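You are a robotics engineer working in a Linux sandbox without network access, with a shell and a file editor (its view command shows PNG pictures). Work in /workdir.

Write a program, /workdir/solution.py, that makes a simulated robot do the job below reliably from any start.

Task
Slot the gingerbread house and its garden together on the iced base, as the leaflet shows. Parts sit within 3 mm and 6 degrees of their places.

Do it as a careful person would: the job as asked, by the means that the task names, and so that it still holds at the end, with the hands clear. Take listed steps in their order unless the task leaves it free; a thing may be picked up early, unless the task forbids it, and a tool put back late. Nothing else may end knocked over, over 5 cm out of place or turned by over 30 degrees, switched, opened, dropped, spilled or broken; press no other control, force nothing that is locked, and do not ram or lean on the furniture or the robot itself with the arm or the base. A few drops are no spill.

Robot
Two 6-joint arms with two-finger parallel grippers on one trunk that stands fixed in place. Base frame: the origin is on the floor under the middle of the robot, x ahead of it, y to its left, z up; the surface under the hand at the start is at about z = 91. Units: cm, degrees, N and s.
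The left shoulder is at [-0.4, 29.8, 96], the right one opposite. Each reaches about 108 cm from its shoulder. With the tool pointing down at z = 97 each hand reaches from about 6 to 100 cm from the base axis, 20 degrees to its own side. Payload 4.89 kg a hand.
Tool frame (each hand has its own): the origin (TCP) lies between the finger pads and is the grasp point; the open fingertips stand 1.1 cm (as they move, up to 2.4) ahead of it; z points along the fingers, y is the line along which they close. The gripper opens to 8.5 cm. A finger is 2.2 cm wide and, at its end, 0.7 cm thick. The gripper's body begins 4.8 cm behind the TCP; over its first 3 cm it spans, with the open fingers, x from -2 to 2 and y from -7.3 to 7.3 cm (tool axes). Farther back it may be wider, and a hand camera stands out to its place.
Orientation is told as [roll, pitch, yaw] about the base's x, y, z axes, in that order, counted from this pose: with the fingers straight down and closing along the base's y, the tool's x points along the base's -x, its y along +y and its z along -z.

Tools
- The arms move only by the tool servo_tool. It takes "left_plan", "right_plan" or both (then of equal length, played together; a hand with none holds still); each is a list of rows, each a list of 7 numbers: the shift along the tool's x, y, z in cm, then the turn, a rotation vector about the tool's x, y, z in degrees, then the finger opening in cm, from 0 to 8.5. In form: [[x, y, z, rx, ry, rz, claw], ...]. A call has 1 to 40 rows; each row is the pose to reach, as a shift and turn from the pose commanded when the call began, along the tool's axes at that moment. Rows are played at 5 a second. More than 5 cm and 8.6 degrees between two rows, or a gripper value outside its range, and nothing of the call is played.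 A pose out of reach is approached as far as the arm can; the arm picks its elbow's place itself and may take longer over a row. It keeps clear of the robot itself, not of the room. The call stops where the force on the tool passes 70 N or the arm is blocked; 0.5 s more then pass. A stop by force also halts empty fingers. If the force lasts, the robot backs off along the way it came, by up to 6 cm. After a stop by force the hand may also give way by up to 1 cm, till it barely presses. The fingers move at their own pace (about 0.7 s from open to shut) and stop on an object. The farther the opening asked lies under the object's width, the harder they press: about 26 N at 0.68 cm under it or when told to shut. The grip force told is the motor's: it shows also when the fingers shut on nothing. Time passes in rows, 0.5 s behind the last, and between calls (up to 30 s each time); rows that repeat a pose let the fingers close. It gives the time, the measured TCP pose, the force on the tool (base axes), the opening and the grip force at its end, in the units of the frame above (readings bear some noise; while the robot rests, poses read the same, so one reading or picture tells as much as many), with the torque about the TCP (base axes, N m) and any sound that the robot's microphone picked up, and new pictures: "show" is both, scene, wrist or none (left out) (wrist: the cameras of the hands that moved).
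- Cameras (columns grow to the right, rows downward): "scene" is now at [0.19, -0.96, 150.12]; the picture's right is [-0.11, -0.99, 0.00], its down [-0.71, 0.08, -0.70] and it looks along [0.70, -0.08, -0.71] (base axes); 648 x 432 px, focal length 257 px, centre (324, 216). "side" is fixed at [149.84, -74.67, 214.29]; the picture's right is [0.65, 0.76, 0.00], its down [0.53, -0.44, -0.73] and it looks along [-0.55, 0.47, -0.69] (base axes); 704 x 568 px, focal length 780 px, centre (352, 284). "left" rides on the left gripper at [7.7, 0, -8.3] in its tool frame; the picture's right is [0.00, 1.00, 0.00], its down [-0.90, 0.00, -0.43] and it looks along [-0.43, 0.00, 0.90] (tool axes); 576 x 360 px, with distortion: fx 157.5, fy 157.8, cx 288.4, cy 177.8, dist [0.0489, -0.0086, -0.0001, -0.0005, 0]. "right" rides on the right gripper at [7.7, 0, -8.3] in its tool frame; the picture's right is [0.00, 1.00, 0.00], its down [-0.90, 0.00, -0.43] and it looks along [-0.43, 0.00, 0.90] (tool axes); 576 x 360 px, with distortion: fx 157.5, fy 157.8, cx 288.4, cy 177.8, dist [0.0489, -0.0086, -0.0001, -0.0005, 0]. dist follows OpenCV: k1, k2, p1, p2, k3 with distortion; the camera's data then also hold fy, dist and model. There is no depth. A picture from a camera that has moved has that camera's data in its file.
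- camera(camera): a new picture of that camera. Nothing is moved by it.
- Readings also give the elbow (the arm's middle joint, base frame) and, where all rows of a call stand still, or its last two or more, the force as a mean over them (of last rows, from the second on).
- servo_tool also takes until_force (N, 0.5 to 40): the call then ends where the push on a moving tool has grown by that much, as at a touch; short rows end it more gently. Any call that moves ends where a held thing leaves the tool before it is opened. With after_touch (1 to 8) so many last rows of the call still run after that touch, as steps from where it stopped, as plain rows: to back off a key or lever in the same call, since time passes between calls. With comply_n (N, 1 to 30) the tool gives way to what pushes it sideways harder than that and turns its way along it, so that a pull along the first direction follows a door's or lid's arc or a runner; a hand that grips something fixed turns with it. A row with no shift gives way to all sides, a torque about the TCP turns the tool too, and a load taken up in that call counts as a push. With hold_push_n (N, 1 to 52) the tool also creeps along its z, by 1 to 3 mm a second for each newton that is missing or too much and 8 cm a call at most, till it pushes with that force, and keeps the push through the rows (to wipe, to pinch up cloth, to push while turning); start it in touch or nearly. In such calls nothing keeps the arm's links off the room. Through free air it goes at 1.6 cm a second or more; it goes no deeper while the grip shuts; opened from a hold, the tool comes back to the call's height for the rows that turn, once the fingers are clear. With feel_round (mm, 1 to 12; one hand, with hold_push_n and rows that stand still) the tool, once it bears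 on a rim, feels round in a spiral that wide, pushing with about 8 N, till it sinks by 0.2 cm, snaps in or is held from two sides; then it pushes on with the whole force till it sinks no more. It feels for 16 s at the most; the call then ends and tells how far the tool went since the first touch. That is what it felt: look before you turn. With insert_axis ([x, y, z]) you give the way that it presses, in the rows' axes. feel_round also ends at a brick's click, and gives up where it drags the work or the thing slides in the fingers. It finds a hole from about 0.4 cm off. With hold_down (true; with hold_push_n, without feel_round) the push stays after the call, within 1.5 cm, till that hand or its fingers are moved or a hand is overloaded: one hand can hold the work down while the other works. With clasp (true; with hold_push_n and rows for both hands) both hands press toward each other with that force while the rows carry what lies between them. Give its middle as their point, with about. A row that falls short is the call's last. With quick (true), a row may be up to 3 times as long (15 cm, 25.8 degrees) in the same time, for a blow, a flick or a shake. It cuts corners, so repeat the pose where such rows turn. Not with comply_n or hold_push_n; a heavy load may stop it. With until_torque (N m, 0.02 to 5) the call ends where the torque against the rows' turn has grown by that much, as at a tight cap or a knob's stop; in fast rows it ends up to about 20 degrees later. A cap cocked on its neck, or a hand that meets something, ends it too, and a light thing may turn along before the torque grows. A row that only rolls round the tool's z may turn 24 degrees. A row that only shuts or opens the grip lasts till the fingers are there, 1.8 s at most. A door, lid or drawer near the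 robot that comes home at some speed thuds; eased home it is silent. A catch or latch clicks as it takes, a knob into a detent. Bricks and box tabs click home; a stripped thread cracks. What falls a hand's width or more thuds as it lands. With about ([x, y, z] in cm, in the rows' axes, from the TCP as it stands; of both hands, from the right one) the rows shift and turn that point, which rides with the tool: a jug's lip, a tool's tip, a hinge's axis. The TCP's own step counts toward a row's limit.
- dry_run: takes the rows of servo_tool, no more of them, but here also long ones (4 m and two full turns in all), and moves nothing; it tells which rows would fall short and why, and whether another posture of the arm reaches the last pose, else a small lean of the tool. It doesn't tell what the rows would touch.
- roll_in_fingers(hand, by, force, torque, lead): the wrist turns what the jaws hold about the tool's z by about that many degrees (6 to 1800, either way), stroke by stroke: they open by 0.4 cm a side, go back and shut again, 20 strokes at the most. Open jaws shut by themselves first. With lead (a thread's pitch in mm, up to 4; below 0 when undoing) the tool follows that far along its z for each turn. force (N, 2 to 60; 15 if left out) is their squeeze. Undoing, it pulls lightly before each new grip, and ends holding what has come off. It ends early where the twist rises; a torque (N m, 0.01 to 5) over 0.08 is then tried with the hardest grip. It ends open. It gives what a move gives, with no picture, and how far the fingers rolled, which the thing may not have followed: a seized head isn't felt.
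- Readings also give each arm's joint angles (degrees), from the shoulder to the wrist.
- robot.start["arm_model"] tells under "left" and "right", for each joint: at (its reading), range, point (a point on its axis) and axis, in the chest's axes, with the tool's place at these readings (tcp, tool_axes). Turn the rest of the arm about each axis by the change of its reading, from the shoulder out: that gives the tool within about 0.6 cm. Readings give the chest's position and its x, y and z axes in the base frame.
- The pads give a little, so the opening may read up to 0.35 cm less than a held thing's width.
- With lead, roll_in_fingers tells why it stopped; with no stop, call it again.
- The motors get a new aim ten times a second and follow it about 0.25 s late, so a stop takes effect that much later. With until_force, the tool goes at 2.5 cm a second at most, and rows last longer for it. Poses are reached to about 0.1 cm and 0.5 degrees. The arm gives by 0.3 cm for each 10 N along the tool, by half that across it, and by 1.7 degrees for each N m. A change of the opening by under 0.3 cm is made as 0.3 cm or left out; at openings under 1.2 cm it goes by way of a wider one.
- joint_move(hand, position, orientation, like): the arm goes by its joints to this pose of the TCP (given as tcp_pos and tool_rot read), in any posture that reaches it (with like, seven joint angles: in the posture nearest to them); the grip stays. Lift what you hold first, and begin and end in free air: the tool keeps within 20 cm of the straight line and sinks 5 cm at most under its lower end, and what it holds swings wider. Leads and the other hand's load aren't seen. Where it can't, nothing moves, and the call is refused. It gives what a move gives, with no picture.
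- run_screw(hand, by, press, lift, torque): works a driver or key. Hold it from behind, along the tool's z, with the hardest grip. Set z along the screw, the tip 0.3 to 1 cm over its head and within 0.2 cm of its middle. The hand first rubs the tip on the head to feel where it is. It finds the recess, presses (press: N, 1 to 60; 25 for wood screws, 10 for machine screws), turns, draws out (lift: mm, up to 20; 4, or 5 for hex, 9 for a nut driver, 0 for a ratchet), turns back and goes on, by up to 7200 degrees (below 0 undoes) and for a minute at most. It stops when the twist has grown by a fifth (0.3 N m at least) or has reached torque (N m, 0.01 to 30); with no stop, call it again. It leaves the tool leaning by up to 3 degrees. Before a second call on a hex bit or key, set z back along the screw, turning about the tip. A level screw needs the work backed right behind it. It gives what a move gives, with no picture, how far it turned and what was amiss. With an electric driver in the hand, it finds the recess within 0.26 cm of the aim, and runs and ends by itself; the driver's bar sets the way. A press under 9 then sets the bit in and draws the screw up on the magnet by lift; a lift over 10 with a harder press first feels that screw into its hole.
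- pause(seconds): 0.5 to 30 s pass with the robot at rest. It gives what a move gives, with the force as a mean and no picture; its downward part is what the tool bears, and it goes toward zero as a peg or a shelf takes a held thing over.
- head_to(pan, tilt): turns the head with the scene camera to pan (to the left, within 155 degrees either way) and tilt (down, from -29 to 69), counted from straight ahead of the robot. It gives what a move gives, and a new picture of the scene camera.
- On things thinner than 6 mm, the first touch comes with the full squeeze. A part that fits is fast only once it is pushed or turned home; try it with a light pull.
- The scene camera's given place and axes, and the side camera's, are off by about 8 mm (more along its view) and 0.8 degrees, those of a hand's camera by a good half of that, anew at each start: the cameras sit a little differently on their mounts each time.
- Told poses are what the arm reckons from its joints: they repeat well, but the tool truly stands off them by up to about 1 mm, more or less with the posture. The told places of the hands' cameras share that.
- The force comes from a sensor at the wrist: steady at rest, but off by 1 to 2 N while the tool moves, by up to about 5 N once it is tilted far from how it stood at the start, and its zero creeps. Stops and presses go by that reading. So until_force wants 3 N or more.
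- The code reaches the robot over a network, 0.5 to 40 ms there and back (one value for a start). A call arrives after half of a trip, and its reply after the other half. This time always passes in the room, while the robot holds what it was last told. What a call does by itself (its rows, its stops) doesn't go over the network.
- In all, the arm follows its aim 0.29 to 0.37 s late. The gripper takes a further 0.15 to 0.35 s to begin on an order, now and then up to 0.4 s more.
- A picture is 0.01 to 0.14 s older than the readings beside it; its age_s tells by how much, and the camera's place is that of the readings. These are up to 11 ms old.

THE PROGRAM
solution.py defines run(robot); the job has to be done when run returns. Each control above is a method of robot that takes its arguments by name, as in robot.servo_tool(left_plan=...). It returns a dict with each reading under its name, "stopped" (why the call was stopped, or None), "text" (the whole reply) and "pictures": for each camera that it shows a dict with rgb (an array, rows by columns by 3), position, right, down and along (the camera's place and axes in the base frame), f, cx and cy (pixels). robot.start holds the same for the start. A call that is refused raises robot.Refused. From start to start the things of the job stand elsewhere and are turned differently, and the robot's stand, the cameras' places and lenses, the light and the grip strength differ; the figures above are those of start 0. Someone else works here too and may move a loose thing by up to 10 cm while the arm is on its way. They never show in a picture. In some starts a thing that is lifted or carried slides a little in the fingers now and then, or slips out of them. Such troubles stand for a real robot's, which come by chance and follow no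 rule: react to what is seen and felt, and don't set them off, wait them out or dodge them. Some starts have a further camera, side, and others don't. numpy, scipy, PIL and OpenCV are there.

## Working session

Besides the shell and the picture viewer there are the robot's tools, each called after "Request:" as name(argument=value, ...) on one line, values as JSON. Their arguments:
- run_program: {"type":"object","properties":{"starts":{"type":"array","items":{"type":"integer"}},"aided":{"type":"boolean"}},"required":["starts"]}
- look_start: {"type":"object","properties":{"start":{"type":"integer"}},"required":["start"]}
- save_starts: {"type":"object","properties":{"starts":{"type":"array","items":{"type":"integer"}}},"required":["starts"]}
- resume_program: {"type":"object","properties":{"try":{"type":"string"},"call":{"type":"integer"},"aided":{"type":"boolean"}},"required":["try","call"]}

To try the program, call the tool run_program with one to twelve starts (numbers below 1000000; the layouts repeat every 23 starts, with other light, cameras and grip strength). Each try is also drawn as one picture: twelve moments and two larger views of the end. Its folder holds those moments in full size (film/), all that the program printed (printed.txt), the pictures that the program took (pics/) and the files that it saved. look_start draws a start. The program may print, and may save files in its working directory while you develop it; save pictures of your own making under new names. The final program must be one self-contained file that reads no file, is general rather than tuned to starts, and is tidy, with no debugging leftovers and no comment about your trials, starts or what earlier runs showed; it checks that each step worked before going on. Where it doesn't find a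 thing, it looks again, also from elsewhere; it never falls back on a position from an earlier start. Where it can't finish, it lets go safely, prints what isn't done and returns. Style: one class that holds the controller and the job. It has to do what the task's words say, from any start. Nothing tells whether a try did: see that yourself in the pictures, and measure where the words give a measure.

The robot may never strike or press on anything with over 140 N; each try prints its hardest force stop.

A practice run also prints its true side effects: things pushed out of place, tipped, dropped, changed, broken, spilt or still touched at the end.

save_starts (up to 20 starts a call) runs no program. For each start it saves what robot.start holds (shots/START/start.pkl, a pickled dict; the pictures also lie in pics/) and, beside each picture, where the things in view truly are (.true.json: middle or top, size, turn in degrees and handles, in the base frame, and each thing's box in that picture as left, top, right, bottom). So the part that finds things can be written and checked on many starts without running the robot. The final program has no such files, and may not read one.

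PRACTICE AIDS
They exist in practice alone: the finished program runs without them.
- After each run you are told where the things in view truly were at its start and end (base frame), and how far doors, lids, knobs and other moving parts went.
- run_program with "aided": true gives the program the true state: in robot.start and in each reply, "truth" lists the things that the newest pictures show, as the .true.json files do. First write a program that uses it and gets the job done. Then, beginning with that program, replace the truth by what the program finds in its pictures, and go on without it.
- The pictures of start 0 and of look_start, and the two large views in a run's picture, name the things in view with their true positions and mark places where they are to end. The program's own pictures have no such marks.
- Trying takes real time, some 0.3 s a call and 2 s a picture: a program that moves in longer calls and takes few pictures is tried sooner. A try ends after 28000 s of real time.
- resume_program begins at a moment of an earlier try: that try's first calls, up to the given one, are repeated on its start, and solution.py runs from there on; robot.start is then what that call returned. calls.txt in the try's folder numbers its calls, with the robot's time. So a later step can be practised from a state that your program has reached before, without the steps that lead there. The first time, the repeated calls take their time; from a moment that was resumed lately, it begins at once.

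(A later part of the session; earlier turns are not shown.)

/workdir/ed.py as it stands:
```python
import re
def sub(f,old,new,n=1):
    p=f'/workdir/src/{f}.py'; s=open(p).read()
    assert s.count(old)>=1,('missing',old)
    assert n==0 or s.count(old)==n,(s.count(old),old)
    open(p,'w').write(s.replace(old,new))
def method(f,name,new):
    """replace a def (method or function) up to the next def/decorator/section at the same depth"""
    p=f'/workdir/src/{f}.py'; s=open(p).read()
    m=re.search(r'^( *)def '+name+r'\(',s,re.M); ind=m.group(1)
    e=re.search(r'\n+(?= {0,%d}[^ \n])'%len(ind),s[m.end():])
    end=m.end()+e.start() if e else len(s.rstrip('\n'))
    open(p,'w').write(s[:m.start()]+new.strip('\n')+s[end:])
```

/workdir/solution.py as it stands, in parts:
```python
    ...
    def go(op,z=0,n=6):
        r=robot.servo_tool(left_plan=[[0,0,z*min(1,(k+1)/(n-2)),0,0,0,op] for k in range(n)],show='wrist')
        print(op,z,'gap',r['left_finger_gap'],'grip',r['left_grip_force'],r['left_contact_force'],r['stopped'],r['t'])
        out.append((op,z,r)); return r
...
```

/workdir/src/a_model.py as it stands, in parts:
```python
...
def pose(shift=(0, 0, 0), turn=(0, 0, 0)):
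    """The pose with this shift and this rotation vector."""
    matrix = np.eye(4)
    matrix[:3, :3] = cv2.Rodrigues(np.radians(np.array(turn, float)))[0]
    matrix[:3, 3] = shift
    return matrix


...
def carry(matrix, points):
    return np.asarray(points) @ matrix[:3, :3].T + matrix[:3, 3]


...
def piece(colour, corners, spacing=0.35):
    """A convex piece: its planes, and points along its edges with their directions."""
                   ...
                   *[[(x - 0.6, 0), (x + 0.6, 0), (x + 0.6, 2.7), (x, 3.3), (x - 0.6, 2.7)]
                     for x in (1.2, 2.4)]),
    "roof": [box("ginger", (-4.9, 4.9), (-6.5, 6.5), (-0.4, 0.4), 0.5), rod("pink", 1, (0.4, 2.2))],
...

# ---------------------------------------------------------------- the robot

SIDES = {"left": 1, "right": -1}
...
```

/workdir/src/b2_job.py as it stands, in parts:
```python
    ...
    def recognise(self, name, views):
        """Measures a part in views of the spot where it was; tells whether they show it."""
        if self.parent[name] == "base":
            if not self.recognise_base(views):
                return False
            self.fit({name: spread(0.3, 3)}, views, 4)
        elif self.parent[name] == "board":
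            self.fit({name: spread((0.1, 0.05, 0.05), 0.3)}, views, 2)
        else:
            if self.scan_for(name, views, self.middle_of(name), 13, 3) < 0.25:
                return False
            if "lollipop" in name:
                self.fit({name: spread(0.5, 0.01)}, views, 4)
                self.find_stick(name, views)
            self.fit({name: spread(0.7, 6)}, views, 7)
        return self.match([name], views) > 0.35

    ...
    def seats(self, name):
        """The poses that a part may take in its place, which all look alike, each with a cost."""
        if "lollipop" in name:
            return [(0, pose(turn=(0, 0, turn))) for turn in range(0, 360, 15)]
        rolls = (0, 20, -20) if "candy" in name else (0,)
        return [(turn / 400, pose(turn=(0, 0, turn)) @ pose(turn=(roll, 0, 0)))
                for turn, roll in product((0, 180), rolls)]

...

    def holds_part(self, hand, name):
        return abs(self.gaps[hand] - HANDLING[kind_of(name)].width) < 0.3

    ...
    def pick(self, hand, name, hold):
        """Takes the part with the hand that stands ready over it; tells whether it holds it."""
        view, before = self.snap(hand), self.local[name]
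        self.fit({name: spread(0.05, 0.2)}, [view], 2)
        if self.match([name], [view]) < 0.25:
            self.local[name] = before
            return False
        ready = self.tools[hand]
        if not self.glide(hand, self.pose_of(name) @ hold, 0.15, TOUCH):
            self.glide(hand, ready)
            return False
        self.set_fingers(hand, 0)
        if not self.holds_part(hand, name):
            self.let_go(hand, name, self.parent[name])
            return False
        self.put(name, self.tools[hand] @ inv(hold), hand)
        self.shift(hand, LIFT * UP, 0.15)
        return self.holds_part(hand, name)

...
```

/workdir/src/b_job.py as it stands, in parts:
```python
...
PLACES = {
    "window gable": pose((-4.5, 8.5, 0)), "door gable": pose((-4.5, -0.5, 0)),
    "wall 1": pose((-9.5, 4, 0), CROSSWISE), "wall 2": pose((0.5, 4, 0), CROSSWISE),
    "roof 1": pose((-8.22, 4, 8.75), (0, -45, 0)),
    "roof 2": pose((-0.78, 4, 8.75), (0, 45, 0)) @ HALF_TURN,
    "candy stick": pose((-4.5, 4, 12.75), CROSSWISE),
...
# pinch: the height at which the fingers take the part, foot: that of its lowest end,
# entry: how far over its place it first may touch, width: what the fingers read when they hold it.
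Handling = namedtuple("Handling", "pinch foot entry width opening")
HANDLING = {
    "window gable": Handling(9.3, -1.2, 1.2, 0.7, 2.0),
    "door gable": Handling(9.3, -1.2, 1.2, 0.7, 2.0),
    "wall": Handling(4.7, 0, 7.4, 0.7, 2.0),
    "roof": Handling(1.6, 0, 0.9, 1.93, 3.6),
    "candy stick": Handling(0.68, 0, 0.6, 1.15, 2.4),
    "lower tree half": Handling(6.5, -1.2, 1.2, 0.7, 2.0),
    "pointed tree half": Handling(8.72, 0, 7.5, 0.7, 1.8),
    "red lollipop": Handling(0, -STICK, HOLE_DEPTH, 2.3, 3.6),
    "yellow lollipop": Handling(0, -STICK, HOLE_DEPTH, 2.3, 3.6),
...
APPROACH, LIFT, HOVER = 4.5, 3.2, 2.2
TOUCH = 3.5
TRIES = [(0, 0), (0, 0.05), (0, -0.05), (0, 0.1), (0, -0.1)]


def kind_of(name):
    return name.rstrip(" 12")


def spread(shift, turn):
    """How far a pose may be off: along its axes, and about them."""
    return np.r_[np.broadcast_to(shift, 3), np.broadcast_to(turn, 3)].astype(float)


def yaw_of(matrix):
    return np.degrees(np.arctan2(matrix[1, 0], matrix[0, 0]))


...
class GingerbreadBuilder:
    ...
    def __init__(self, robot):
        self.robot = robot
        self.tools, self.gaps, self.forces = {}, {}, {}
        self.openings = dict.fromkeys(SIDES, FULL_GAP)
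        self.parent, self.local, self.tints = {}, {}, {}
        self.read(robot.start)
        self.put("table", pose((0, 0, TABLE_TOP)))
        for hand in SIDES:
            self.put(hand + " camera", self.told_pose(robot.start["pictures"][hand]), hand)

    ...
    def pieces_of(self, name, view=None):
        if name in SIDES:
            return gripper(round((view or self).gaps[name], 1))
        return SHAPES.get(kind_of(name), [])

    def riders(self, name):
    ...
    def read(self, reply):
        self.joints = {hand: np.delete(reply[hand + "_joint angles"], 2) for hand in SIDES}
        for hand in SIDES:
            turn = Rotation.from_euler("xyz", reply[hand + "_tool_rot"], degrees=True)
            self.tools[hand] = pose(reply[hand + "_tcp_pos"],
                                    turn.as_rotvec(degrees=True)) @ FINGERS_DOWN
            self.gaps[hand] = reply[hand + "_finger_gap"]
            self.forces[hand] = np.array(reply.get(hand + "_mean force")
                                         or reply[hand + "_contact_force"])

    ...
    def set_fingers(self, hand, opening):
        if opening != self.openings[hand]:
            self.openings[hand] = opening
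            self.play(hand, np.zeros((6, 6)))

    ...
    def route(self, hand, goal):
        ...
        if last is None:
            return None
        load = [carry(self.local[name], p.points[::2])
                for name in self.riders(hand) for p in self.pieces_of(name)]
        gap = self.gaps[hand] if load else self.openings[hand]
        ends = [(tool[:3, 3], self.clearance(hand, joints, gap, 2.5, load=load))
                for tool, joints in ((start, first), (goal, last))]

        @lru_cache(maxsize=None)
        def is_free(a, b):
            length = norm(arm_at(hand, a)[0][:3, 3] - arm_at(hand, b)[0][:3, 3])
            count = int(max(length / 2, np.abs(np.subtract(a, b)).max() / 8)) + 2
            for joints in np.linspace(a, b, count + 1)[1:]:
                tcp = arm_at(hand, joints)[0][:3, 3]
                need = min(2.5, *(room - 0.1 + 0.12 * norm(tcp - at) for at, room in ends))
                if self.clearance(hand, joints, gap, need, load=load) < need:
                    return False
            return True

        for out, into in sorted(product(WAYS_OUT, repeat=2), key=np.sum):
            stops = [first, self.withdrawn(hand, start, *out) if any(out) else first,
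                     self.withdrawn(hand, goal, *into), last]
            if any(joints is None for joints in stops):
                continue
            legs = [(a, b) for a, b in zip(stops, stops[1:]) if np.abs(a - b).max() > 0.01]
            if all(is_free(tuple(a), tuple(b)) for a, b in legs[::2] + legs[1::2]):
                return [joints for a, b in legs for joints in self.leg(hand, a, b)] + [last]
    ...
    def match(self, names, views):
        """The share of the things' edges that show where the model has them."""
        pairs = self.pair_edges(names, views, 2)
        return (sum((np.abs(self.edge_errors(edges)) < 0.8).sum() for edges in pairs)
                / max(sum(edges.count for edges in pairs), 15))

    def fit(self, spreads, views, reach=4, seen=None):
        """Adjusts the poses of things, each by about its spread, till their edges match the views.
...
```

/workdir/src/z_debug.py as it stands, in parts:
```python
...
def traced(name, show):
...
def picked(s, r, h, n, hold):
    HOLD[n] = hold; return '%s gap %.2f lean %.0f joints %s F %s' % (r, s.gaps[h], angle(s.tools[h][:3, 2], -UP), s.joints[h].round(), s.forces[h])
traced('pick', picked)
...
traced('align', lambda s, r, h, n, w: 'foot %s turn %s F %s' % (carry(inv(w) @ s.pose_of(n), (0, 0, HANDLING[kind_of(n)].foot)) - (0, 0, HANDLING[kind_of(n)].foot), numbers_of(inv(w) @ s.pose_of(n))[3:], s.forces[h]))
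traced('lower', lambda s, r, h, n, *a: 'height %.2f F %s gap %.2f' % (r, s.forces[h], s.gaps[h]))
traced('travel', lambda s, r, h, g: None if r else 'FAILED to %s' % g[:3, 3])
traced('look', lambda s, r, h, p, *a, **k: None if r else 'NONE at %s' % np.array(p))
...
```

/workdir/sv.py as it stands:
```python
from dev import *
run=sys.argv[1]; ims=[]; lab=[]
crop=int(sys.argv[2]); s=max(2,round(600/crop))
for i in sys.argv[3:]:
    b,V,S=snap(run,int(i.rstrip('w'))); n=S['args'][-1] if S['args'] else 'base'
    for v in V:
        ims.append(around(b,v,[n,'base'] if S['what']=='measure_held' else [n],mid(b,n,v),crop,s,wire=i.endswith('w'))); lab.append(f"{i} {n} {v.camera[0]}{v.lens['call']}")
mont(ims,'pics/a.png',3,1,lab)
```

Request:
resume_program(try="012_start12", call=88)

```text
start 12: the program ran to its end; ended at 328 s after 19 calls; force stops 0; side effects: none; picture: runs/014_start12/film.png
truly, at the start (base frame, cm): iced base middle [59.2, 13.2, 93.4], turned -81.0 degrees; window gable middle [69.5, 42.5, 99.1], turned -81.0 degrees; door gable middle [65.0, 41.9, 99.1], turned -81.0 degrees; gingerbread wall middle [60.6, 41.2, 95.5], turned -81.0 degrees; gingerbread roof middle [40.8, 35.6, 93.5], turned 87.0 degrees; gingerbread wall middle [56.1, 40.5, 95.5], turned -81.0 degrees; gingerbread roof middle [48.3, -11.4, 93.5], turned 112.0 degrees; candy stick middle [60.9, -14.4, 93.6], turned 9.0 degrees; lower tree half middle [73.4, -7.4, 96.9], turned -81.0 degrees; lower tree half middle [74.9, -17.3, 96.9], turned -81.0 degrees; pointed tree half middle [77.6, -6.8, 97.4], turned -81.0 degrees; pointed tree half middle [79.1, -16.7, 97.4], turned -81.0 degrees; gingerbread fence middle [69.3, -8.1, 94.8], turned -81.0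 degrees; gingerbread fence middle [70.8, -18.0, 94.8], turned -81.0 degrees; red lollipop middle [64.0, -22.6, 93.0], turned 5.0 degrees; yellow lollipop middle [76.1, 3.7, 93.0], turned -94.0 degrees
truly, at the end (base frame, cm): iced base middle [59.2, 13.2, 93.4], turned -81.0 degrees; window gable middle [69.5, 42.5, 99.1], turned -82.0 degrees; door gable middle [65.0, 41.9, 99.1], turned -81.0 degrees; gingerbread wall middle [60.6, 41.2, 95.5], turned -81.0 degrees; gingerbread roof middle [40.8, 35.6, 93.5], turned 87.0 degrees; gingerbread wall middle [56.1, 40.5, 95.5], turned -81.0 degrees; gingerbread roof middle [48.3, -11.4, 93.5], turned 112.0 degrees; candy stick middle [60.9, -14.4, 93.6], turned 9.0 degrees; lower tree half middle [73.4, -7.4, 96.9], turned -81.0 degrees; lower tree half middle [74.9, -17.3, 96.9], turned -81.0 degrees; pointed tree half middle [77.6, -6.8, 97.4], turned -81.0 degrees; pointed tree half middle [79.1, -16.7, 97.4], turned -81.0 degrees; gingerbread fence middle [69.3, -8.1, 94.8], turned -81.0 degrees; gingerbread fence middle [70.8, -18.0, 94.8], turned -81.0 degrees; red lollipop middle [64.0, -22.6, 93.0], turned 5.0 degrees; yellow lollipop middle [76.1, 3.7, 93.0], turned -94.0 degrees
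2.0 0 gap 1.96 grip 0.0 [0.3, -0.1, -0.2] None 290.1
0.9 0 gap 0.95 grip 0.1 [0.2, 0.0, -0.2] None 292.3
0.8 0 gap 0.95 grip 0.0 [0.1, -0.2, -0.1] None 294.2
0.7 0 gap 0.81 grip 1.1 [0.2, -0.3, -0.1] None 296.0
0.6 0 gap 0.76 grip 20.1 [0.3, -0.2, 0.1] None 298.0
0.65 0 gap 0.76 grip 4.7 [0.3, -0.1, -0.1] None 299.8
0.55 0 gap 0.76 grip 3.5 [0.4, -0.2, 0.1] None 301.7
0.5 0 gap 0.76 grip 7.8 [0.3, -0.4, 0.0] None 304.1
2.0 0 gap 2.04 grip 0.1 [0.3, -0.2, -0.1] None 306.3
0.7 0 gap 0.81 grip 2.1 [0.1, -0.2, 0.1] None 308.6
2 0 gap 1.96 grip 0.0 [0.3, -0.2, -0.2] None 310.6
0.6 0 gap 0.76 grip 5.3 [0.3, 0.0, -0.2] None 312.8
2 0 gap 1.96 grip 0.0 [0.3, -0.2, -0.1] None 315.0
0.6 0 gap 0.76 grip 6.2 [0.3, -0.1, -0.2] None 317.2
2 0 gap 1.96 grip 0.0 [0.2, -0.3, -0.4] None 319.5
0.5 0 gap 0.76 grip 6.7 [0.3, -0.2, -0.3] None 321.7
2 0 gap 1.96 grip 0.0 [0.5, -0.1, -0.3] None 323.9
0.4 0 gap 0.76 grip 11.9 [0.4, -0.1, -0.3] None 326.1
2 0 gap 2.04 grip 0.1 [0.2, 0.0, -0.1] None 328.4
```

```bash
cd /workdir
cat > e1.py <<'E'
from ed import *
sub('b_job','''# entry: how far over its place it first may touch, width: what the fingers read when they hold it.''',
'''# entry: how far over its place it first may touch, width: what lies between the pads,
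# opening: that of the fingers as they come and go.''')
s=open('src/b_job.py').read()
s=s.replace(', 0.7, 2.0),',', 0.8, 2.0),').replace(', 0.7, 1.8)',', 0.8, 1.8)').replace('1.93, 3.6','2.0, 3.6').replace('1.15, 2.4','1.2, 2.4').replace('2.3, 3.6','2.4, 3.6')
open('src/b_job.py','w').write(s)
sub('b_job','''TOUCH = 3.5
TRIES = [(0, 0), (0, 0.05), (0, -0.05), (0, 0.1), (0, -0.1)]''','''TOUCH = 3.5
SQUEEZES, LIGHT_GRIP = (0.19, 0.24, 0.3), 3  # gingerbread keeps a dent from about 7 N on
TRIES = [(0, 0), (0, 0.05), (0, -0.05), (0.05, 0), (-0.05, 0), (0, 0.1), (0, -0.1)]''')
sub('b_job','self.tools, self.gaps, self.forces = {}, {}, {}','self.tools, self.gaps, self.grips, self.forces = {}, {}, {}, {}')
sub('b_job','''            self.gaps[hand] = reply[hand + "_finger_gap"]
''','''            self.gaps[hand], self.grips[hand] = reply[hand + "_finger_gap"], reply[hand + "_grip_force"]
''')
sub('b_job','''        return SHAPES.get(kind_of(name), [])
''','''        if "roof" in name and self.parent[name] in SIDES:
            return gripped_roof(round(yaw_of(inv(self.local[name])) / 5) * 5)
        return SHAPES.get(kind_of(name), [])
''')
sub('a_model','''# ---------------------------------------------------------------- the robot
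''','''
@lru_cache(maxsize=None)
def gripped_roof(yaw):
    """A roof gives a little between pads that close square to this direction."""
    turn = pose(turn=(0, 0, yaw))
    squash = turn @ np.diag([1, 0.965, 1, 1]) @ inv(turn)
    return [piece(list(COLOURS)[p.colour], carry(squash, p.corners)) for p in SHAPES["roof"]]


# ---------------------------------------------------------------- the robot
''')
method('b2_job','holds_part','''
    def grip(self, hand, name):
        """Closes the fingers on a part, no harder than it takes; tells whether they hold it."""
        how = HANDLING[kind_of(name)]
        for squeeze in SQUEEZES:
            self.set_fingers(hand, how.opening)
            self.set_fingers(hand, how.width - squeeze)
            if self.grips[hand] > LIGHT_GRIP:
                break
        return self.holds_part(hand, name)

    def holds_part(self, hand, name):
        return self.grips[hand] > 1 and abs(self.gaps[hand] - HANDLING[kind_of(name)].width) < 0.3
''')
sub('b2_job','''        self.set_fingers(hand, 0)
        if not self.holds_part(hand, name):
''','''        if not self.grip(hand, name):
''')
sub('b2_job','''            self.fit({name: spread(0.3, 3)}, views, 4)
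''','''            left_at = self.local[name]
            self.local[name] = min((PLACES[name] @ seat for _, seat in self.seats(name)),
                                   key=lambda seat: norm(seat - left_at))
            if self.match([name], views) < 0.6:
                self.local[name] = left_at
                self.fit({name: spread(0.3, 3)}, views, 4)
''')
sub('z_debug',"'%s gap %.2f lean %.0f joints %s F %s' % (r, s.gaps[h],","'%s gap %.2f grip %.1f lean %.0f joints %s F %s' % (r, s.gaps[h], s.grips[h],")
sub('z_debug',"'height %.2f F %s gap %.2f' % (r, s.forces[h], s.gaps[h])","'height %.2f F %s grip %.1f' % (r, s.forces[h], s.grips[h])")
sub('z_debug',"traced('travel'","traced('set_fingers', lambda s, r, h, o: 'ask %.2f gap %.2f grip %.1f' % (o, s.gaps[h], s.grips[h]) if o not in (2, 1.8, 2.4, 3.6) else None)\ntraced('travel'")
E
python3 e1.py; ./mk
```

```text
(no output)
```

Request:
run_program(starts=[12])

```text
start 12: the program ran to its end; ended at 2120 s after 590 calls; force stops 0; side effects: none; picture: runs/015_start12/film.png
truly, at the start (base frame, cm): iced base middle [59.2, 13.2, 93.4], turned -81.0 degrees; window gable middle [69.5, 42.5, 99.1], turned -81.0 degrees; door gable middle [65.0, 41.9, 99.1], turned -81.0 degrees; gingerbread wall middle [60.6, 41.2, 95.5], turned -81.0 degrees; gingerbread roof middle [40.8, 35.6, 93.5], turned 87.0 degrees; gingerbread wall middle [56.1, 40.5, 95.5], turned -81.0 degrees; gingerbread roof middle [48.3, -11.4, 93.5], turned 112.0 degrees; candy stick middle [60.9, -14.4, 93.6], turned 9.0 degrees; lower tree half middle [73.4, -7.4, 96.9], turned -81.0 degrees; lower tree half middle [74.9, -17.3, 96.9], turned -81.0 degrees; pointed tree half middle [77.6, -6.8, 97.4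], turned -81.0 degrees; pointed tree half middle [79.1, -16.7, 97.4], turned -81.0 degrees; gingerbread fence middle [69.3, -8.1, 94.8], turned -81.0 degrees; gingerbread fence middle [70.8, -18.0, 94.8], turned -81.0 degrees; red lollipop middle [64.0, -22.6, 93.0], turned 5.0 degrees; yellow lollipop middle [76.1, 3.7, 93.0], turned -94.0 degrees
truly, at the end (base frame, cm): iced base middle [59.2, 13.2, 93.4], turned -81.0 degrees; window gable middle [66.9, 18.9, 100.0], turned -81.0 degrees; door gable middle [58.0, 17.6, 100.0], turned -81.0 degrees; gingerbread wall middle [63.1, 13.3, 97.6], turned 9.0 degrees; gingerbread roof middle [61.7, 22.6, 104.0], turned -81.0 degrees; gingerbread wall middle [61.7, 23.2, 97.6], turned 9.0 degrees; gingerbread roof middle [63.2, 13.9, 104.0], turned 99.0 degrees; candy stick middle [62.4, 18.3, 107.3], turned 99.0 degrees; lower tree half middle [66.1, 4.6, 97.8], turned -81.0 degrees; lower tree half middle [56.2, 3.2, 97.8], turned -82.0 degrees; pointed tree half middle [66.0, 4.6, 99.5], turned 9.0 degrees; pointed tree half middle [56.2, 3.1, 99.5], turned 8.0 degrees; gingerbread fence middle [69.3, -8.1, 94.8], turned -81.0 degrees; gingerbread fence middle [70.8, -18.0, 94.8], turned -81.0 degrees; red lollipop middle [52.5, 20.7, 96.6], turned 125.0 degrees; yellow lollipop middle [76.1, 3.7, 93.0], turned -94.0 degrees
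solution.py:399: RuntimeWarning: invalid value encountered in divide
  strength = np.where(size > 0.15, np.einsum("nmc,nc->nm", steps, expected) / size ** 2,
Not done: yellow lollipop, fence 1, fence 2
cpu 162
```

```bash
cd /workdir; grep -v "recognise_base" runs/015_start12/log.txt | tail -n +14 | cut -c1-170
```

```text
 61  194.3  scan#12 red lollipop 0.63 mid [ 65.21 -24.19  90.  ] yaw 0.0 tilt 0.0 
 68  215.7   scan#13 red lollipop 0.82 mid [ 64.41 -24.59  91.5 ] yaw 0.0 tilt 0.0 
 68  215.7   find_stick red lollipop 0.235 mid [ 64.05 -22.63  93.22] yaw 4.2 tilt 84.0 
 68  215.7  recognise#14 red lollipop True mid [ 64.05 -22.65  93.07] yaw 1.2 tilt 80.3 [0.79, 0.73, 0.76] 
 70  222.2  scan#15 yellow lollipop 0.24 mid [74.81  4.61 90.  ] yaw 0.0 tilt 0.0 
 77  248.5   scan#16 yellow lollipop 0.77 mid [74.01  3.81 91.5 ] yaw 0.0 tilt 0.0 
 77  248.5   find_stick yellow lollipop 0.229 mid [76.13  3.74 93.03] yaw 22.3 tilt 81.0 
 77  248.5  recognise#17 yellow lollipop True mid [76.1   3.76 93.01] yaw 12.3 tilt 79.8 [0.76, 0.71, 0.63] 
 83  267.4   recognise#18 window gable True off rack [-0.02  0.03 -0.02 -0.07  0.04  0.02] [0.87, 0.54, 0.42] 
 89  292.8    set_fingers left ask 0.61 gap 0.76 grip 5.3 
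 90  298.2   pick left window gable True gap 0.76 grip 5.6 lean 0 joints [-13.  18.  78.  96.  90. -94.] F [ 0.42 -0.13 -1.63] 
 92  305.6     travel right FAILED to [ 54.5   16.19 104.12] 
 97  322.5    measure_held#20 left window gable True slip [-0.13  0.   -0.05  0.02  0.02 -0.03] [0.62, 0.8, 0.81] 
100  327.5    measure_held#22 left window gable True slip [-0.03 -0.01 -0.01 -0.02 -0.19 -0.02] [0.65, 0.92] 
101  329.2    align left window gable foot [ 0.05 -0.   -0.05] turn [ 0.25 -0.02  0.21] F [ 0.35 -0.14 -1.26] 
102  335.6     STOP stopped in row 29 (left hand): touch; the commanded pose now lies on the row's line, as far along as the tool got
102  335.6    lower left window gable height -0.02 F [ 0.4  0.1 -0.8] grip 6.0 
104  341.2   place left window gable True lean 0 joints [  9.  20.  73.  93.  90. -72.] (5s)
111  364.4   recognise#24 window gable True off place [0. 0. 0. 0. 0. 0.] [0.84, 0.91, 0.86] 
111  364.4  assemble window gable ==== True (8s)
117  382.1   recognise#25 door gable True off rack [ 0.01  0.02 -0.02 -0.08 -0.1  -0.06] [0.75, 0.47, 0.44] 
122  403.6    set_fingers left ask 0.61 gap 0.76 grip 6.7 
123  409.0   pick left door gable True gap 0.76 grip 6.5 lean 0 joints [-13.  12.  87.  98.  90. -94.] F [ 0.28  0.71 -1.17] 
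130  443.7    measure_held#27 left door gable True slip [-0.04 -0.    0.04 -0.13 -0.47  0.06] [0.74, 0.38, 0.87] 
133  449.2    measure_held#29 left door gable True slip [-0.11 -0.01 -0.02 -0.14 -0.    0.07] [0.55, 0.85] 
135  452.5    align left door gable foot [-0.03 -0.04  0.02] turn [0.06 0.42 0.04] F [ 0.1   0.35 -1.2 ] 
136  458.9     STOP stopped in row 30 (left hand): touch; the commanded pose now lies on the row's line, as far along as the tool got
136  458.9    lower left door gable height 0.07 F [ 0.1  0.5 -0.5] grip 6.5 
138  464.4   place left door gable True lean 1 joints [ 12.  10.  86.  95.  91. -70.] (5s)
145  490.4   recognise#31 door gable True off place [0. 0. 0. 0. 0. 0.] [0.75, 0.76, 0.61] 
145  490.4  assemble door gable ==== True (7s)
151  510.4   recognise#32 wall 1 True off rack [-0.01  0.01 -0.04 -0.02  0.04  0.08] [0.66, 0.75, 0.8] 
156  531.7    set_fingers left ask 0.61 gap 0.76 grip 6.5 
157  537.1   pick left wall 1 True gap 0.76 grip 5.9 lean 0 joints [-14.   2. 107. 109.  90. -95.] F [ 0.08  0.22 -1.33] 
163  560.0    measure_held#34 left wall 1 True slip [-0.01  0.    0.01 -0.01  0.06  0.02] [0.59, 0.64, 0.91] 
166  566.3    measure_held#36 left wall 1 True slip [-0.03 -0.    0.11  0.01  0.18  0.01] [0.68, 0.88] 
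169  571.1    align left wall 1 foot [ 0.04 -0.    0.04] turn [ 0.15 -0.02 -0.19] F [-0.25  0.41 -1.27] 
173  598.7     STOP stopped in row 6 (left hand): touch; the commanded pose now lies on the row's line, as far along as the tool got
173  598.7    lower left wall 1 height -0.09 F [0.15 0.49 2.65] grip 5.9 
175  604.5   place left wall 1 True lean 0 joints [  6.  12.  90. 102.  90.  14.] (4s)
182  631.0   recognise#38 wall 1 True off place [0. 0. 0. 0. 0. 0.] [0.72, 0.83, 0.62] 
182  631.0  assemble wall 1 ==== True (7s)
188  649.6   recognise#39 wall 2 True off rack [-0.01  0.05  0.03 -0.14 -0.03  0.01] [0.82, 0.9, 0.71] 
193  670.9    set_fingers left ask 0.61 gap 0.73 grip 19.1 
194  676.3   pick left wall 2 True gap 0.73 grip 19.4 lean 0 joints [-13.   8. 100. 108.  90. -95.] F [ 0.42  0.69 -1.63] 
200  697.3    measure_held#41 left wall 2 True slip [-0.02 -0.02  0.02  0.01  0.29 -0.04] [0.66, 0.7, 0.63] 
203  704.1    measure_held#43 left wall 2 True slip [-0.13 -0.01  0.02  0.01  1.42  0.05] [0.8, 0.49] 
205  708.0    align left wall 2 foot [-0.02  0.    0.02] turn [-0.32 -0.36  0.02] F [ 0.22  0.13 -0.95] 
208  733.6     STOP stopped in row 39 (left hand): touch; the commanded pose now lies on the row's line, as far along as the tool got
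209  735.0     STOP stopped in row 4 (left hand): touch; the commanded pose now lies on the row's line, as far along as the tool got
209  735.0    lower left wall 2 height 0.12 F [0.8 0.  0.7] grip 19.5 
211  740.6   place left wall 2 True lean 2 joints [ 15.  18.  83. 102.  91.  23.] (5s)
218  765.4   recognise#45 wall 2 True off place [0. 0. 0. 0. 0. 0.] [0.6, 0.76, 0.77] 
218  765.4  assemble wall 2 ==== True (9s)
224  785.4    scan#46 roof 1 0.85 mid [40.79 35.68 93.4 ] yaw 84.0 tilt 0.0 
224  785.4   recognise#47 roof 1 True mid [40.79 35.65 93.44] yaw 86.9 tilt 0.3 [0.95, 0.89, 0.81] 
230  810.5    set_fingers left ask 1.81 gap 2.07 grip 6.2 
231  815.9   pick left roof 1 True gap 2.07 grip 5.4 lean 0 joints [-12. -19. 129. 109.  90.  90.] F [ 0.04  0.44 -1.95] 
238  840.3    measure_held#49 left roof 1 True slip [-0.1   0.04  0.04  0.53  0.17  0.12] [0.5, 0.24, 0.82] 
241  846.9    measure_held#51 left roof 1 True slip [-0.12  0.04  0.05  0.57  0.41  0.12] [0.25, 0.78] 
247  855.5    align left roof 1 foot [ 0.01 -0.    0.02] turn [0.26 0.15 0.31] F [-3.25 -0.68 -1.64] 
248  860.6     STOP stopped in row 23 (left hand): touch; the commanded pose now lies on the row's line, as far along as the tool got
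248  860.6    lower left roof 1 height 0.04 F [-3.1  0.  -1. ] grip 6.3 
250  866.3   place left roof 1 True lean 45 joints [-17.   4. 103.  99.  45. -86.] (4s)
257  894.0   recognise#53 roof 1 True off place [0. 0. 0. 0. 0. 0.] [0.67, 0.63, 0.94] 
257  894.0  assemble roof 1 ==== True (9s)
264  919.8    scan#54 roof 2 0.83 mid [ 48.4  -11.38  93.4 ] yaw 111.0 tilt 0.0 
264  919.8   recognise#55 roof 2 True mid [ 48.39 -11.4   93.44] yaw 112.0 tilt 0.3 [0.97, 0.7, 0.77] 
269  944.7    set_fingers left ask 1.81 gap 2.07 grip 6.1 
270  950.1   pick left roof 2 True gap 2.07 grip 6.9 lean 0 joints [ 40.  27.  79. 106.  90.   2.] F [-0.01  0.16 -2.37] 
271  954.0     travel right FAILED to [ 52.38   2.66 106.88] 
271  954.0     travel right FAILED to [ 49.58  13.93 110.42] 
271  954.0     travel right FAILED to [ 48.93  10.01 103.62] 
277  978.7    measure_held#57 left roof 2 True slip [ 0.07  0.02  0.08  0.24 -0.86 -0.13] [0.64, 0.83, 0.89] 
280  985.8    measure_held#59 left roof 2 True slip [ 0.06  0.02  0.1   0.23 -0.87 -0.15] [0.68, 0.87] 
286  994.7    align left roof 2 foot [-0.03 -0.01  0.01] turn [0.09 0.42 0.02] F [ 0.94  0.29 -1.73] 
287 1001.0     STOP stopped in row 26 (left hand): touch; the commanded pose now lies on the row's line, as far along as the tool got
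287 1001.0    lower left roof 2 height -0.09 F [ 1.24 -1.93  0.38] grip 6.7 
289 1006.6   place left roof 2 True lean 45 joints [ 30.  45.  38.  50. 124. -12.] (13s)
297 1039.4   recognise#61 roof 2 True off place [-0.07 -0.09 -0.06 -0.22  0.32  0.07] [0.9, 0.61, 0.88] 
297 1039.4  assemble roof 2 ==== True (19s)
304 1067.4   recognise#62 candy stick True off rack [-0.    0.01  0.06  0.01  0.02 -0.2 ] [0.78, 0.74, 0.76] 
311 1099.5    set_fingers left ask 1.01 gap 1.15 grip 3.0 
313 1104.1    set_fingers left ask 0.96 gap 1.15 grip 6.2 
314 1109.5   pick left candy stick True gap 1.15 grip 5.9 lean 0 joints [ 36.  42.  54.  96.  90. -46.] F [ 0.03  0.47 -0.96] 
320 1129.9    measure_held#64 left candy stick True slip [ 0.01 -0.    0.06  0.26 -0.56  0.68] [0.74, 0.6, 0.73] 
323 1137.1    measure_held#66 left candy stick True slip [ 0.01  0.    0.09 -0.05 -0.91  0.22] [0.64, 0.82] 
327 1143.7    align left candy stick foot [-0.01 -0.03  0.03] turn [0.54 0.04 0.03] F [ 0.4   0.35 -0.97] 
328 1148.7    lower left candy stick height -0.13 F [0.12 0.72 1.58] grip 5.9 
330 1154.4   place left candy stick True lean 1 joints [10. 15. 74. 88. 90. 19.] (6s)
337 1178.8   recognise#68 candy stick True off place [0. 0. 0. 0. 0. 0.] [0.72, 0.73, 0.59] 
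337 1178.8  assemble candy stick ==== True (10s)
344 1202.3   recognise#69 lower tree half 1 False off rack [ 0.03  0.01 -0.08 -0.27  0.02 -0.01] [0.35, 0.33, 0.3] 
354 1236.7    scan#70 board 0.67 mid [61.14 13.95 92.7 ] yaw -82.8 tilt 0.0 
354 1236.7   locate_board True [ 65.3   41.87  92.19   0.03   0.04 -81.75] 
360 1255.6   recognise#71 lower tree half 1 True off rack [-0.03  0.   -0.07 -0.18 -0.03 -0.08] [0.45, 0.23, 0.46] 
365 1280.4    set_fingers right ask 0.61 gap 0.76 grip 20.2 
366 1285.8   pick right lower tree half 1 True gap 0.76 grip 20.1 lean 0 joints [ 17.  37.  55.  92.  90. -81.] F [-0.13  1.03 -1.02] 
375 1314.2    measure_held#73 right lower tree half 1 True slip [-0.    0.02 -0.07 -0.07 -0.11  0.05] [0.42, 0.6, 0.82] 
378 1322.0    measure_held#75 right lower tree half 1 True slip [-0.01  0.01 -0.03 -0.09 -0.49  0.04] [0.57, 0.8] 
384 1331.6    align right lower tree half 1 foot [ 0.   -0.09  0.06] turn [ 0.05 -0.58  0.12] F [ 0.22  0.94 -0.66] 
385 1338.4     STOP stopped in row 31 (right hand): touch; the commanded pose now lies on the row's line, as far along as the tool got
385 1338.4    lower right lower tree half 1 height -0.06 F [-0.08  0.62  2.87] grip 20.6 
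387 1344.0   place right lower tree half 1 True lean 1 joints [ 28.  37.  52.  89.  91. -70.] (7s)
394 1368.0   recognise#77 lower tree half 1 True off place [ 0.11 -0.01 -0.11 -0.76 -0.28 -0.43] [0.85, 0.63, 0.76] 
394 1368.0  assemble lower tree half 1 ==== True (15s)
401 1394.8   recognise#78 lower tree half 2 True off rack [ 0.02  0.05 -0.06 -0.43 -0.04 -0.04] [0.34, 0.43, 0.41] 
406 1418.0    set_fingers right ask 0.61 gap 0.81 grip 4.2 
407 1423.4   pick right lower tree half 2 True gap 0.81 grip 3.8 lean 0 joints [  9.  33.  61.  94.  90. -89.] F [ 0.17  0.75 -0.74] 
414 1449.8    measure_held#80 right lower tree half 2 True slip [ 0.02  0.   -0.04  0.03  0.19 -0.01] [0.53, 0.49, 0.71] 
417 1457.9    measure_held#82 right lower tree half 2 True slip [ 0.06  0.   -0.03  0.07 -0.1  -0.01] [0.44, 0.7] 
418 1461.5    align right lower tree half 2 foot [ 0.01 -0.03 -0.05] turn [-0.32 -0.19 -0.15] F [ 0.04  1.07 -0.41] 
419 1467.5     STOP stopped in row 27 (right hand): touch; the commanded pose now lies on the row's line, as far along as the tool got
419 1467.5    lower right lower tree half 2 height -0.03 F [0.1 0.8 0.4] grip 4.2 
421 1473.1   place right lower tree half 2 True lean 0 joints [ 31.  24.  71.  95.  90. -67.] (8s)
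428 1495.9   recognise#84 lower tree half 2 True off place [0. 0. 0. 0. 0. 0.] [0.83, 0.7, 0.7] 
428 1495.9  assemble lower tree half 2 ==== True (11s)
435 1519.8   recognise#85 pointed tree half 1 True off rack [-0.07  0.04 -0.03 -0.09 -0.05  0.07] [0.73, 0.59, 0.46] 
441 1545.7    set_fingers right ask 0.61 gap 0.81 grip 5.2 
442 1551.2   pick right pointed tree half 1 True gap 0.81 grip 5.2 lean 0 joints [16. 44. 40. 84. 90. 98.] F [ 0.21  0.98 -0.22] 
449 1578.4    measure_held#87 right pointed tree half 1 True slip [ 0.07  0.01 -0.03 -0.05 -0.47  0.02] [0.61, 0.51, 0.83] 
452 1586.4    measure_held#89 right pointed tree half 1 True slip [-0.05  0.    0.04 -0.05 -0.34  0.02] [0.61, 0.72] 
457 1594.7    align right pointed tree half 1 foot [0.02 0.01 0.03] turn [-0.1  -0.12  0.07] F [ 0.01  1.34 -0.05] 
461 1622.2     STOP stopped in row 6 (right hand): touch; the commanded pose now lies on the row's line, as far along as the tool got
461 1622.2    lower right pointed tree half 1 height -0.01 F [0.1 1.  0.5] grip 5.3 
463 1627.9   place right pointed tree half 1 True lean 0 joints [28. 37. 48. 85. 90. 19.] (8s)
470 1656.6   recognise#91 pointed tree half 1 True off place [0. 0. 0. 0. 0. 0.] [0.57, 0.7, 0.57] 
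470 1656.6  assemble pointed tree half 1 ==== True (11s)
478 1687.8   recognise#92 pointed tree half 2 True off rack [-0.08  0.04  0.   -0.15  0.04 -0.12] [0.63, 0.58, 0.64] 
483 1710.5    set_fingers right ask 0.61 gap 0.81 grip 6.5 
484 1715.9   pick right pointed tree half 2 True gap 0.81 grip 6.3 lean 0 joints [ 9. 40. 49. 88. 90. 91.] F [ 0.27  1.3  -0.39] 
491 1744.0    measure_held#94 right pointed tree half 2 True slip [ 0.14  0.01 -0.06 -0.04 -0.    0.02] [0.7, 0.73, 0.79] (4s)
494 1752.4    measure_held#96 right pointed tree half 2 True slip [ 0.04  0.01 -0.03 -0.04  0.02  0.02] [0.62, 0.81] 
495 1756.0    align right pointed tree half 2 foot [0.01 0.02 0.03] turn [ 0.73 -0.35 -0.05] F [ 0.39  1.64 -0.43] 
499 1783.3     STOP stopped in row 4 (right hand): touch; the commanded pose now lies on the row's line, as far along as the tool got
500 1784.8     STOP stopped in row 5 (right hand): touch; the commanded pose now lies on the row's line, as far along as the tool got
500 1784.8    lower right pointed tree half 2 height 0.11 F [0.3 1.1 1.4] grip 6.5 
502 1790.4   place right pointed tree half 2 True lean 1 joints [30. 23. 70. 94. 90. 22.] (9s)
509 1815.2   recognise#98 pointed tree half 2 True off place [0. 0. 0. 0. 0. 0.] [0.76, 0.76, 0.81] 
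509 1815.2  assemble pointed tree half 2 ==== True (12s)
516 1846.4    scan#99 red lollipop 0.81 mid [ 64.05 -24.64  91.5 ] yaw 0.0 tilt 0.0 
516 1846.4    find_stick red lollipop 0.241 mid [ 64.03 -22.61  93.15] yaw 4.2 tilt 84.0 
516 1846.4   recognise#100 red lollipop True mid [ 64.   -22.62  93.1 ] yaw 3.1 tilt 81.9 [0.84, 0.79, 0.73] 
522 1871.0    set_fingers right ask 2.21 gap 2.27 grip 0.3 
524 1875.5    set_fingers right ask 2.16 gap 2.24 grip 1.4 
526 1879.9    set_fingers right ask 2.10 gap 2.24 grip 2.0 
527 1885.3   pick right red lollipop True gap 2.24 grip 2.0 lean 15 joints [ -2.  14. 101. 118.  75. 103.] F [ 1.    1.63 -0.49] 
534 1911.7    measure_held#102 right red lollipop True slip [ 0.17  0.01  0.02 -0.9  -1.17 -0.21] [0.83, 0.75, 0.65] (5s)
537 1920.9    measure_held#104 right red lollipop True slip [ 0.12  0.01  0.02 -0.67 -0.93  0.13] [0.68, 0.64] 
543 1930.7    align right red lollipop foot [ 0.02  0.06 -0.16] turn [-0.49 -0.47  0.34] F [1.14 1.03 1.63] 
544 1936.9    lower right red lollipop height -0.09 F [1.46 1.16 4.14] grip 2.1 
546 1942.6   place right red lollipop True lean 67 joints [ 45.  31. 112. 210.  94.  24.] (10s)
554 1975.5   recognise#106 red lollipop True off place [0. 0. 0. 0. 0. 0.] [0.8, 0.81, 0.82] 
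554 1975.5  assemble red lollipop ==== True (15s)
560 1999.1    scan#107 yellow lollipop 0.86 mid [74.1   3.76 91.  ] yaw 0.0 tilt 0.0 
560 1999.1    find_stick yellow lollipop 0.250 mid [76.16  3.74 93.05] yaw 22.3 tilt 81.0 
560 1999.1   recognise#108 yellow lollipop True mid [76.13  3.75 93.05] yaw -4.9 tilt 78.9 [0.76, 0.84, 0.76] 
567 2025.2    scan#109 yellow lollipop 0.87 mid [74.13  3.76 91.5 ] yaw 0.0 tilt 0.0 
567 2025.2    find_stick yellow lollipop 0.250 mid [76.15  3.75 92.98] yaw 22.3 tilt 81.0 
567 2025.2   recognise#110 yellow lollipop True mid [76.12  3.75 92.99] yaw 4.8 tilt 79.4 [0.79, 0.85, 0.9] 
574 2050.8    scan#111 yellow lollipop 0.87 mid [74.13  3.76 91.5 ] yaw 0.0 tilt 0.0 
574 2050.8    find_stick yellow lollipop 0.250 mid [76.17  3.78 92.96] yaw 22.3 tilt 81.0 
574 2050.8   recognise#112 yellow lollipop True mid [76.14  3.77 92.99] yaw 26.5 tilt 78.9 [0.76, 0.88, 0.83] 
581 2080.7    scan#113 yellow lollipop 0.84 mid [74.14  3.78 91.5 ] yaw 0.0 tilt 0.0 
581 2080.7    find_stick yellow lollipop 0.250 mid [76.16  3.73 93.07] yaw 22.3 tilt 81.0 
581 2080.7   recognise#114 yellow lollipop True mid [76.12  3.75 93.05] yaw 6.7 tilt 79.6 [0.85, 0.67, 0.8] 
589 2113.0    scan#115 yellow lollipop 0.83 mid [74.13  3.75 91.5 ] yaw 0.0 tilt 0.0 
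589 2113.0    find_stick yellow lollipop 0.250 mid [76.13  3.76 93.06] yaw 22.3 tilt 81.0 
589 2113.0   recognise#116 yellow lollipop True mid [76.11  3.76 93.06] yaw 0.1 tilt 79.2 [0.7, 0.72, 0.85] 
590 2120.3  assemble yellow lollipop ==== False (11s)
```

View /workdir/runs/015_start12/film.png

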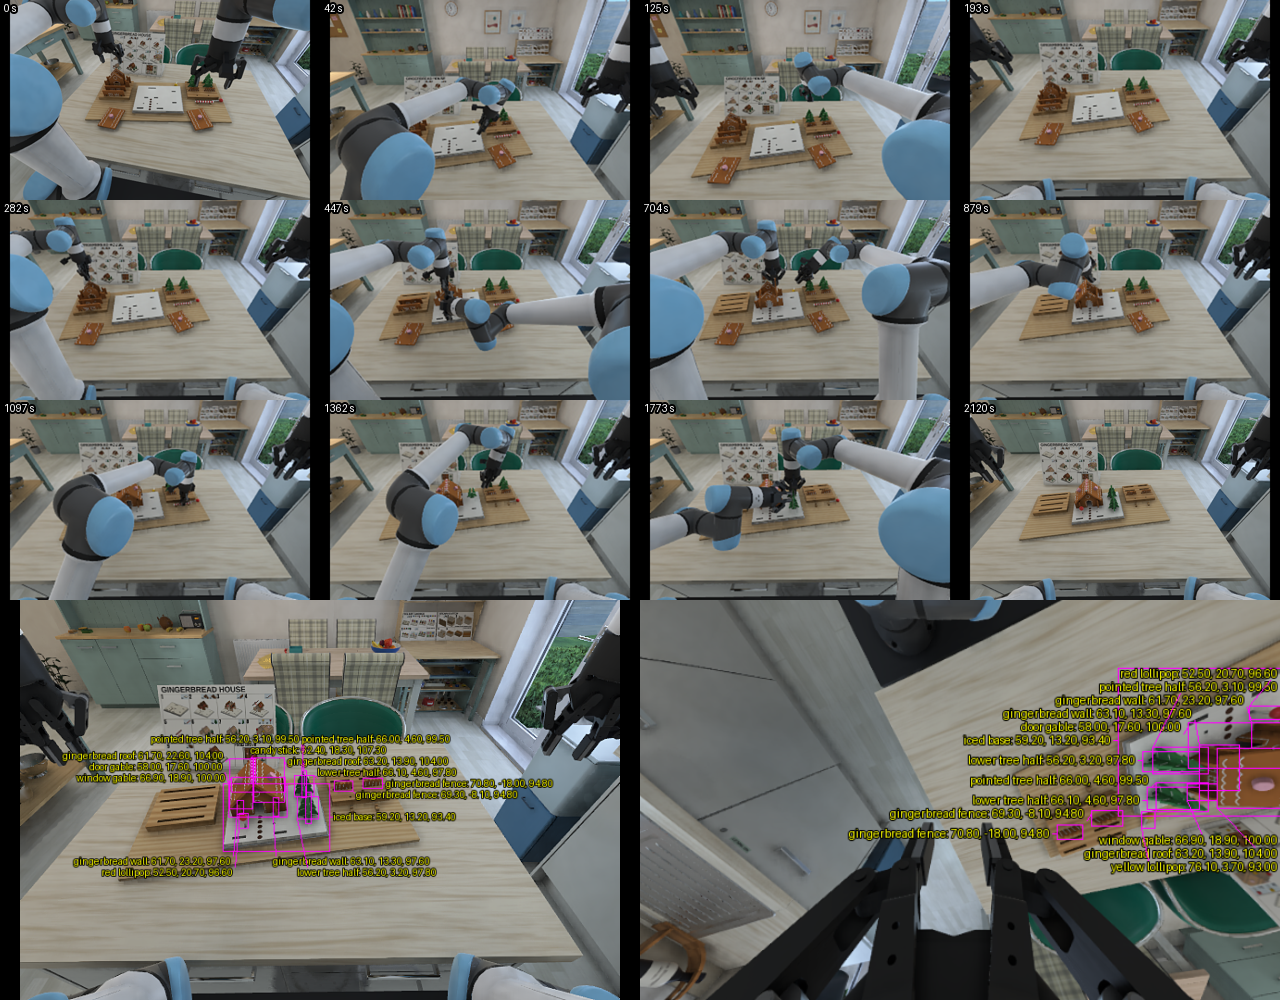

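```bash
cd /workdir; python3 sv.py 015_start12 100 69 78 
cat > solution.py <<'E'
import numpy as np, pickle
def run(robot):
    def go(op,y=0,n=6):
        r=robot.servo_tool(left_plan=[[0,y,0,0,0,0,op] for k in range(n)])
        return r
    for y in (0,0.1,-0.2):
        go(2,y); o=[]
        for op in (0.68,0.68,0.65,0.65,0.61,0.61,0.61,0.55,0.55,0.5):
            r=go(op); a=go(op); o.append((op,r['left_finger_gap'],r['left_grip_force'],a['left_grip_force'],round(float(np.hypot(*r['left_contact_force'][:2])),1))); go(2)
        print(y,o)
E
```

```text
(no output)
```

Request:
resume_program(try="015_start12", call=192)

```text
start 12: the program ran to its end; ended at 864 s after 93 calls; force stops 0; side effects: none; picture: runs/016_start12/film.png
truly, at the start (base frame, cm): iced base middle [59.2, 13.2, 93.4], turned -81.0 degrees; window gable middle [69.5, 42.5, 99.1], turned -81.0 degrees; door gable middle [65.0, 41.9, 99.1], turned -81.0 degrees; gingerbread wall middle [60.6, 41.2, 95.5], turned -81.0 degrees; gingerbread roof middle [40.8, 35.6, 93.5], turned 87.0 degrees; gingerbread wall middle [56.1, 40.5, 95.5], turned -81.0 degrees; gingerbread roof middle [48.3, -11.4, 93.5], turned 112.0 degrees; candy stick middle [60.9, -14.4, 93.6], turned 9.0 degrees; lower tree half middle [73.4, -7.4, 96.9], turned -81.0 degrees; lower tree half middle [74.9, -17.3, 96.9], turned -81.0 degrees; pointed tree half middle [77.6, -6.8, 97.4], turned -81.0 degrees; pointed tree half middle [79.1, -16.7, 97.4], turned -81.0 degrees; gingerbread fence middle [69.3, -8.1, 94.8], turned -81.0 degrees; gingerbread fence middle [70.8, -18.0, 94.8], turned -81.0 degrees; red lollipop middle [64.0, -22.6, 93.0], turned 5.0 degrees; yellow lollipop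 middle [76.1, 3.7, 93.0], turned -94.0 degrees
truly, at the end (base frame, cm): iced base middle [59.2, 13.2, 93.4], turned -81.0 degrees; window gable middle [66.9, 18.8, 100.0], turned -81.0 degrees; door gable middle [58.0, 17.5, 100.0], turned -82.0 degrees; gingerbread wall middle [60.5, 41.2, 95.5], turned -81.0 degrees; gingerbread roof middle [40.8, 35.6, 93.5], turned 87.0 degrees; gingerbread wall middle [61.7, 23.2, 97.6], turned 8.0 degrees; gingerbread roof middle [48.3, -11.4, 93.5], turned 112.0 degrees; candy stick middle [60.9, -14.4, 93.6], turned 9.0 degrees; lower tree half middle [73.4, -7.4, 96.9], turned -81.0 degrees; lower tree half middle [74.9, -17.3, 96.9], turned -81.0 degrees; pointed tree half middle [77.6, -6.8, 97.4], turned -81.0 degrees; pointed tree half middle [79.1, -16.7, 97.4], turned -81.0 degrees; gingerbread fence middle [69.3, -8.1, 94.8], turned -81.0 degrees; gingerbread fence middle [70.8, -18.0, 94.8], turned -81.0 degrees; red lollipop middle [64.0, -22.6, 93.0], turned 5.0 degrees; yellow lollipop middle [76.1, 3.7, 93.0], turned -94.0 degrees
0 [(0.68, 0.81, 2.7, 2.7, 0.3), (0.68, 0.73, 18.7, 18.4, 0.5), (0.65, 0.67, 19.6, 20.0, 0.2), (0.65, 0.73, 2.7, 2.2, 0.5), (0.61, 0.67, 20.6, 21.1, 0.4), (0.61, 0.73, 2.9, 2.7, 0.4), (0.61, 0.73, 2.1, 2.5, 0.3), (0.55, 0.67, 21.2, 21.2, 0.2), (0.55, 0.67, 21.6, 22.0, 0.2), (0.5, 0.67, 21.2, 22.0, 0.2)]
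0.1 [(0.68, 0.73, 2.6, 3.0, 0.2), (0.68, 0.73, 2.8, 2.3, 0.1), (0.65, 0.73, 2.7, 2.7, 0.1), (0.65, 0.73, 2.2, 2.4, 0.2), (0.61, 0.73, 2.4, 3.2, 0.3), (0.61, 0.73, 2.8, 2.4, 0.4), (0.61, 0.73, 2.7, 2.2, 0.2), (0.55, 0.67, 21.7, 21.7, 0.2), (0.55, 0.67, 21.8, 21.9, 0.1), (0.5, 0.67, 21.7, 22.0, 0.3)]
-0.2 [(0.68, 0.73, 2.9, 2.4, 0.8), (0.68, 0.73, 2.8, 2.5, 0.6), (0.65, 0.73, 2.5, 2.7, 0.5), (0.65, 0.73, 2.7, 3.0, 0.4), (0.61, 0.73, 2.5, 2.7, 0.4), (0.61, 0.73, 2.4, 3.1, 0.4), (0.61, 0.73, 2.6, 2.6, 0.5), (0.55, 0.73, 2.6, 3.1, 0.6), (0.55, 0.73, 2.3, 2.8, 0.8), (0.5, 0.67, 22.3, 22.5, 0.8)]
```

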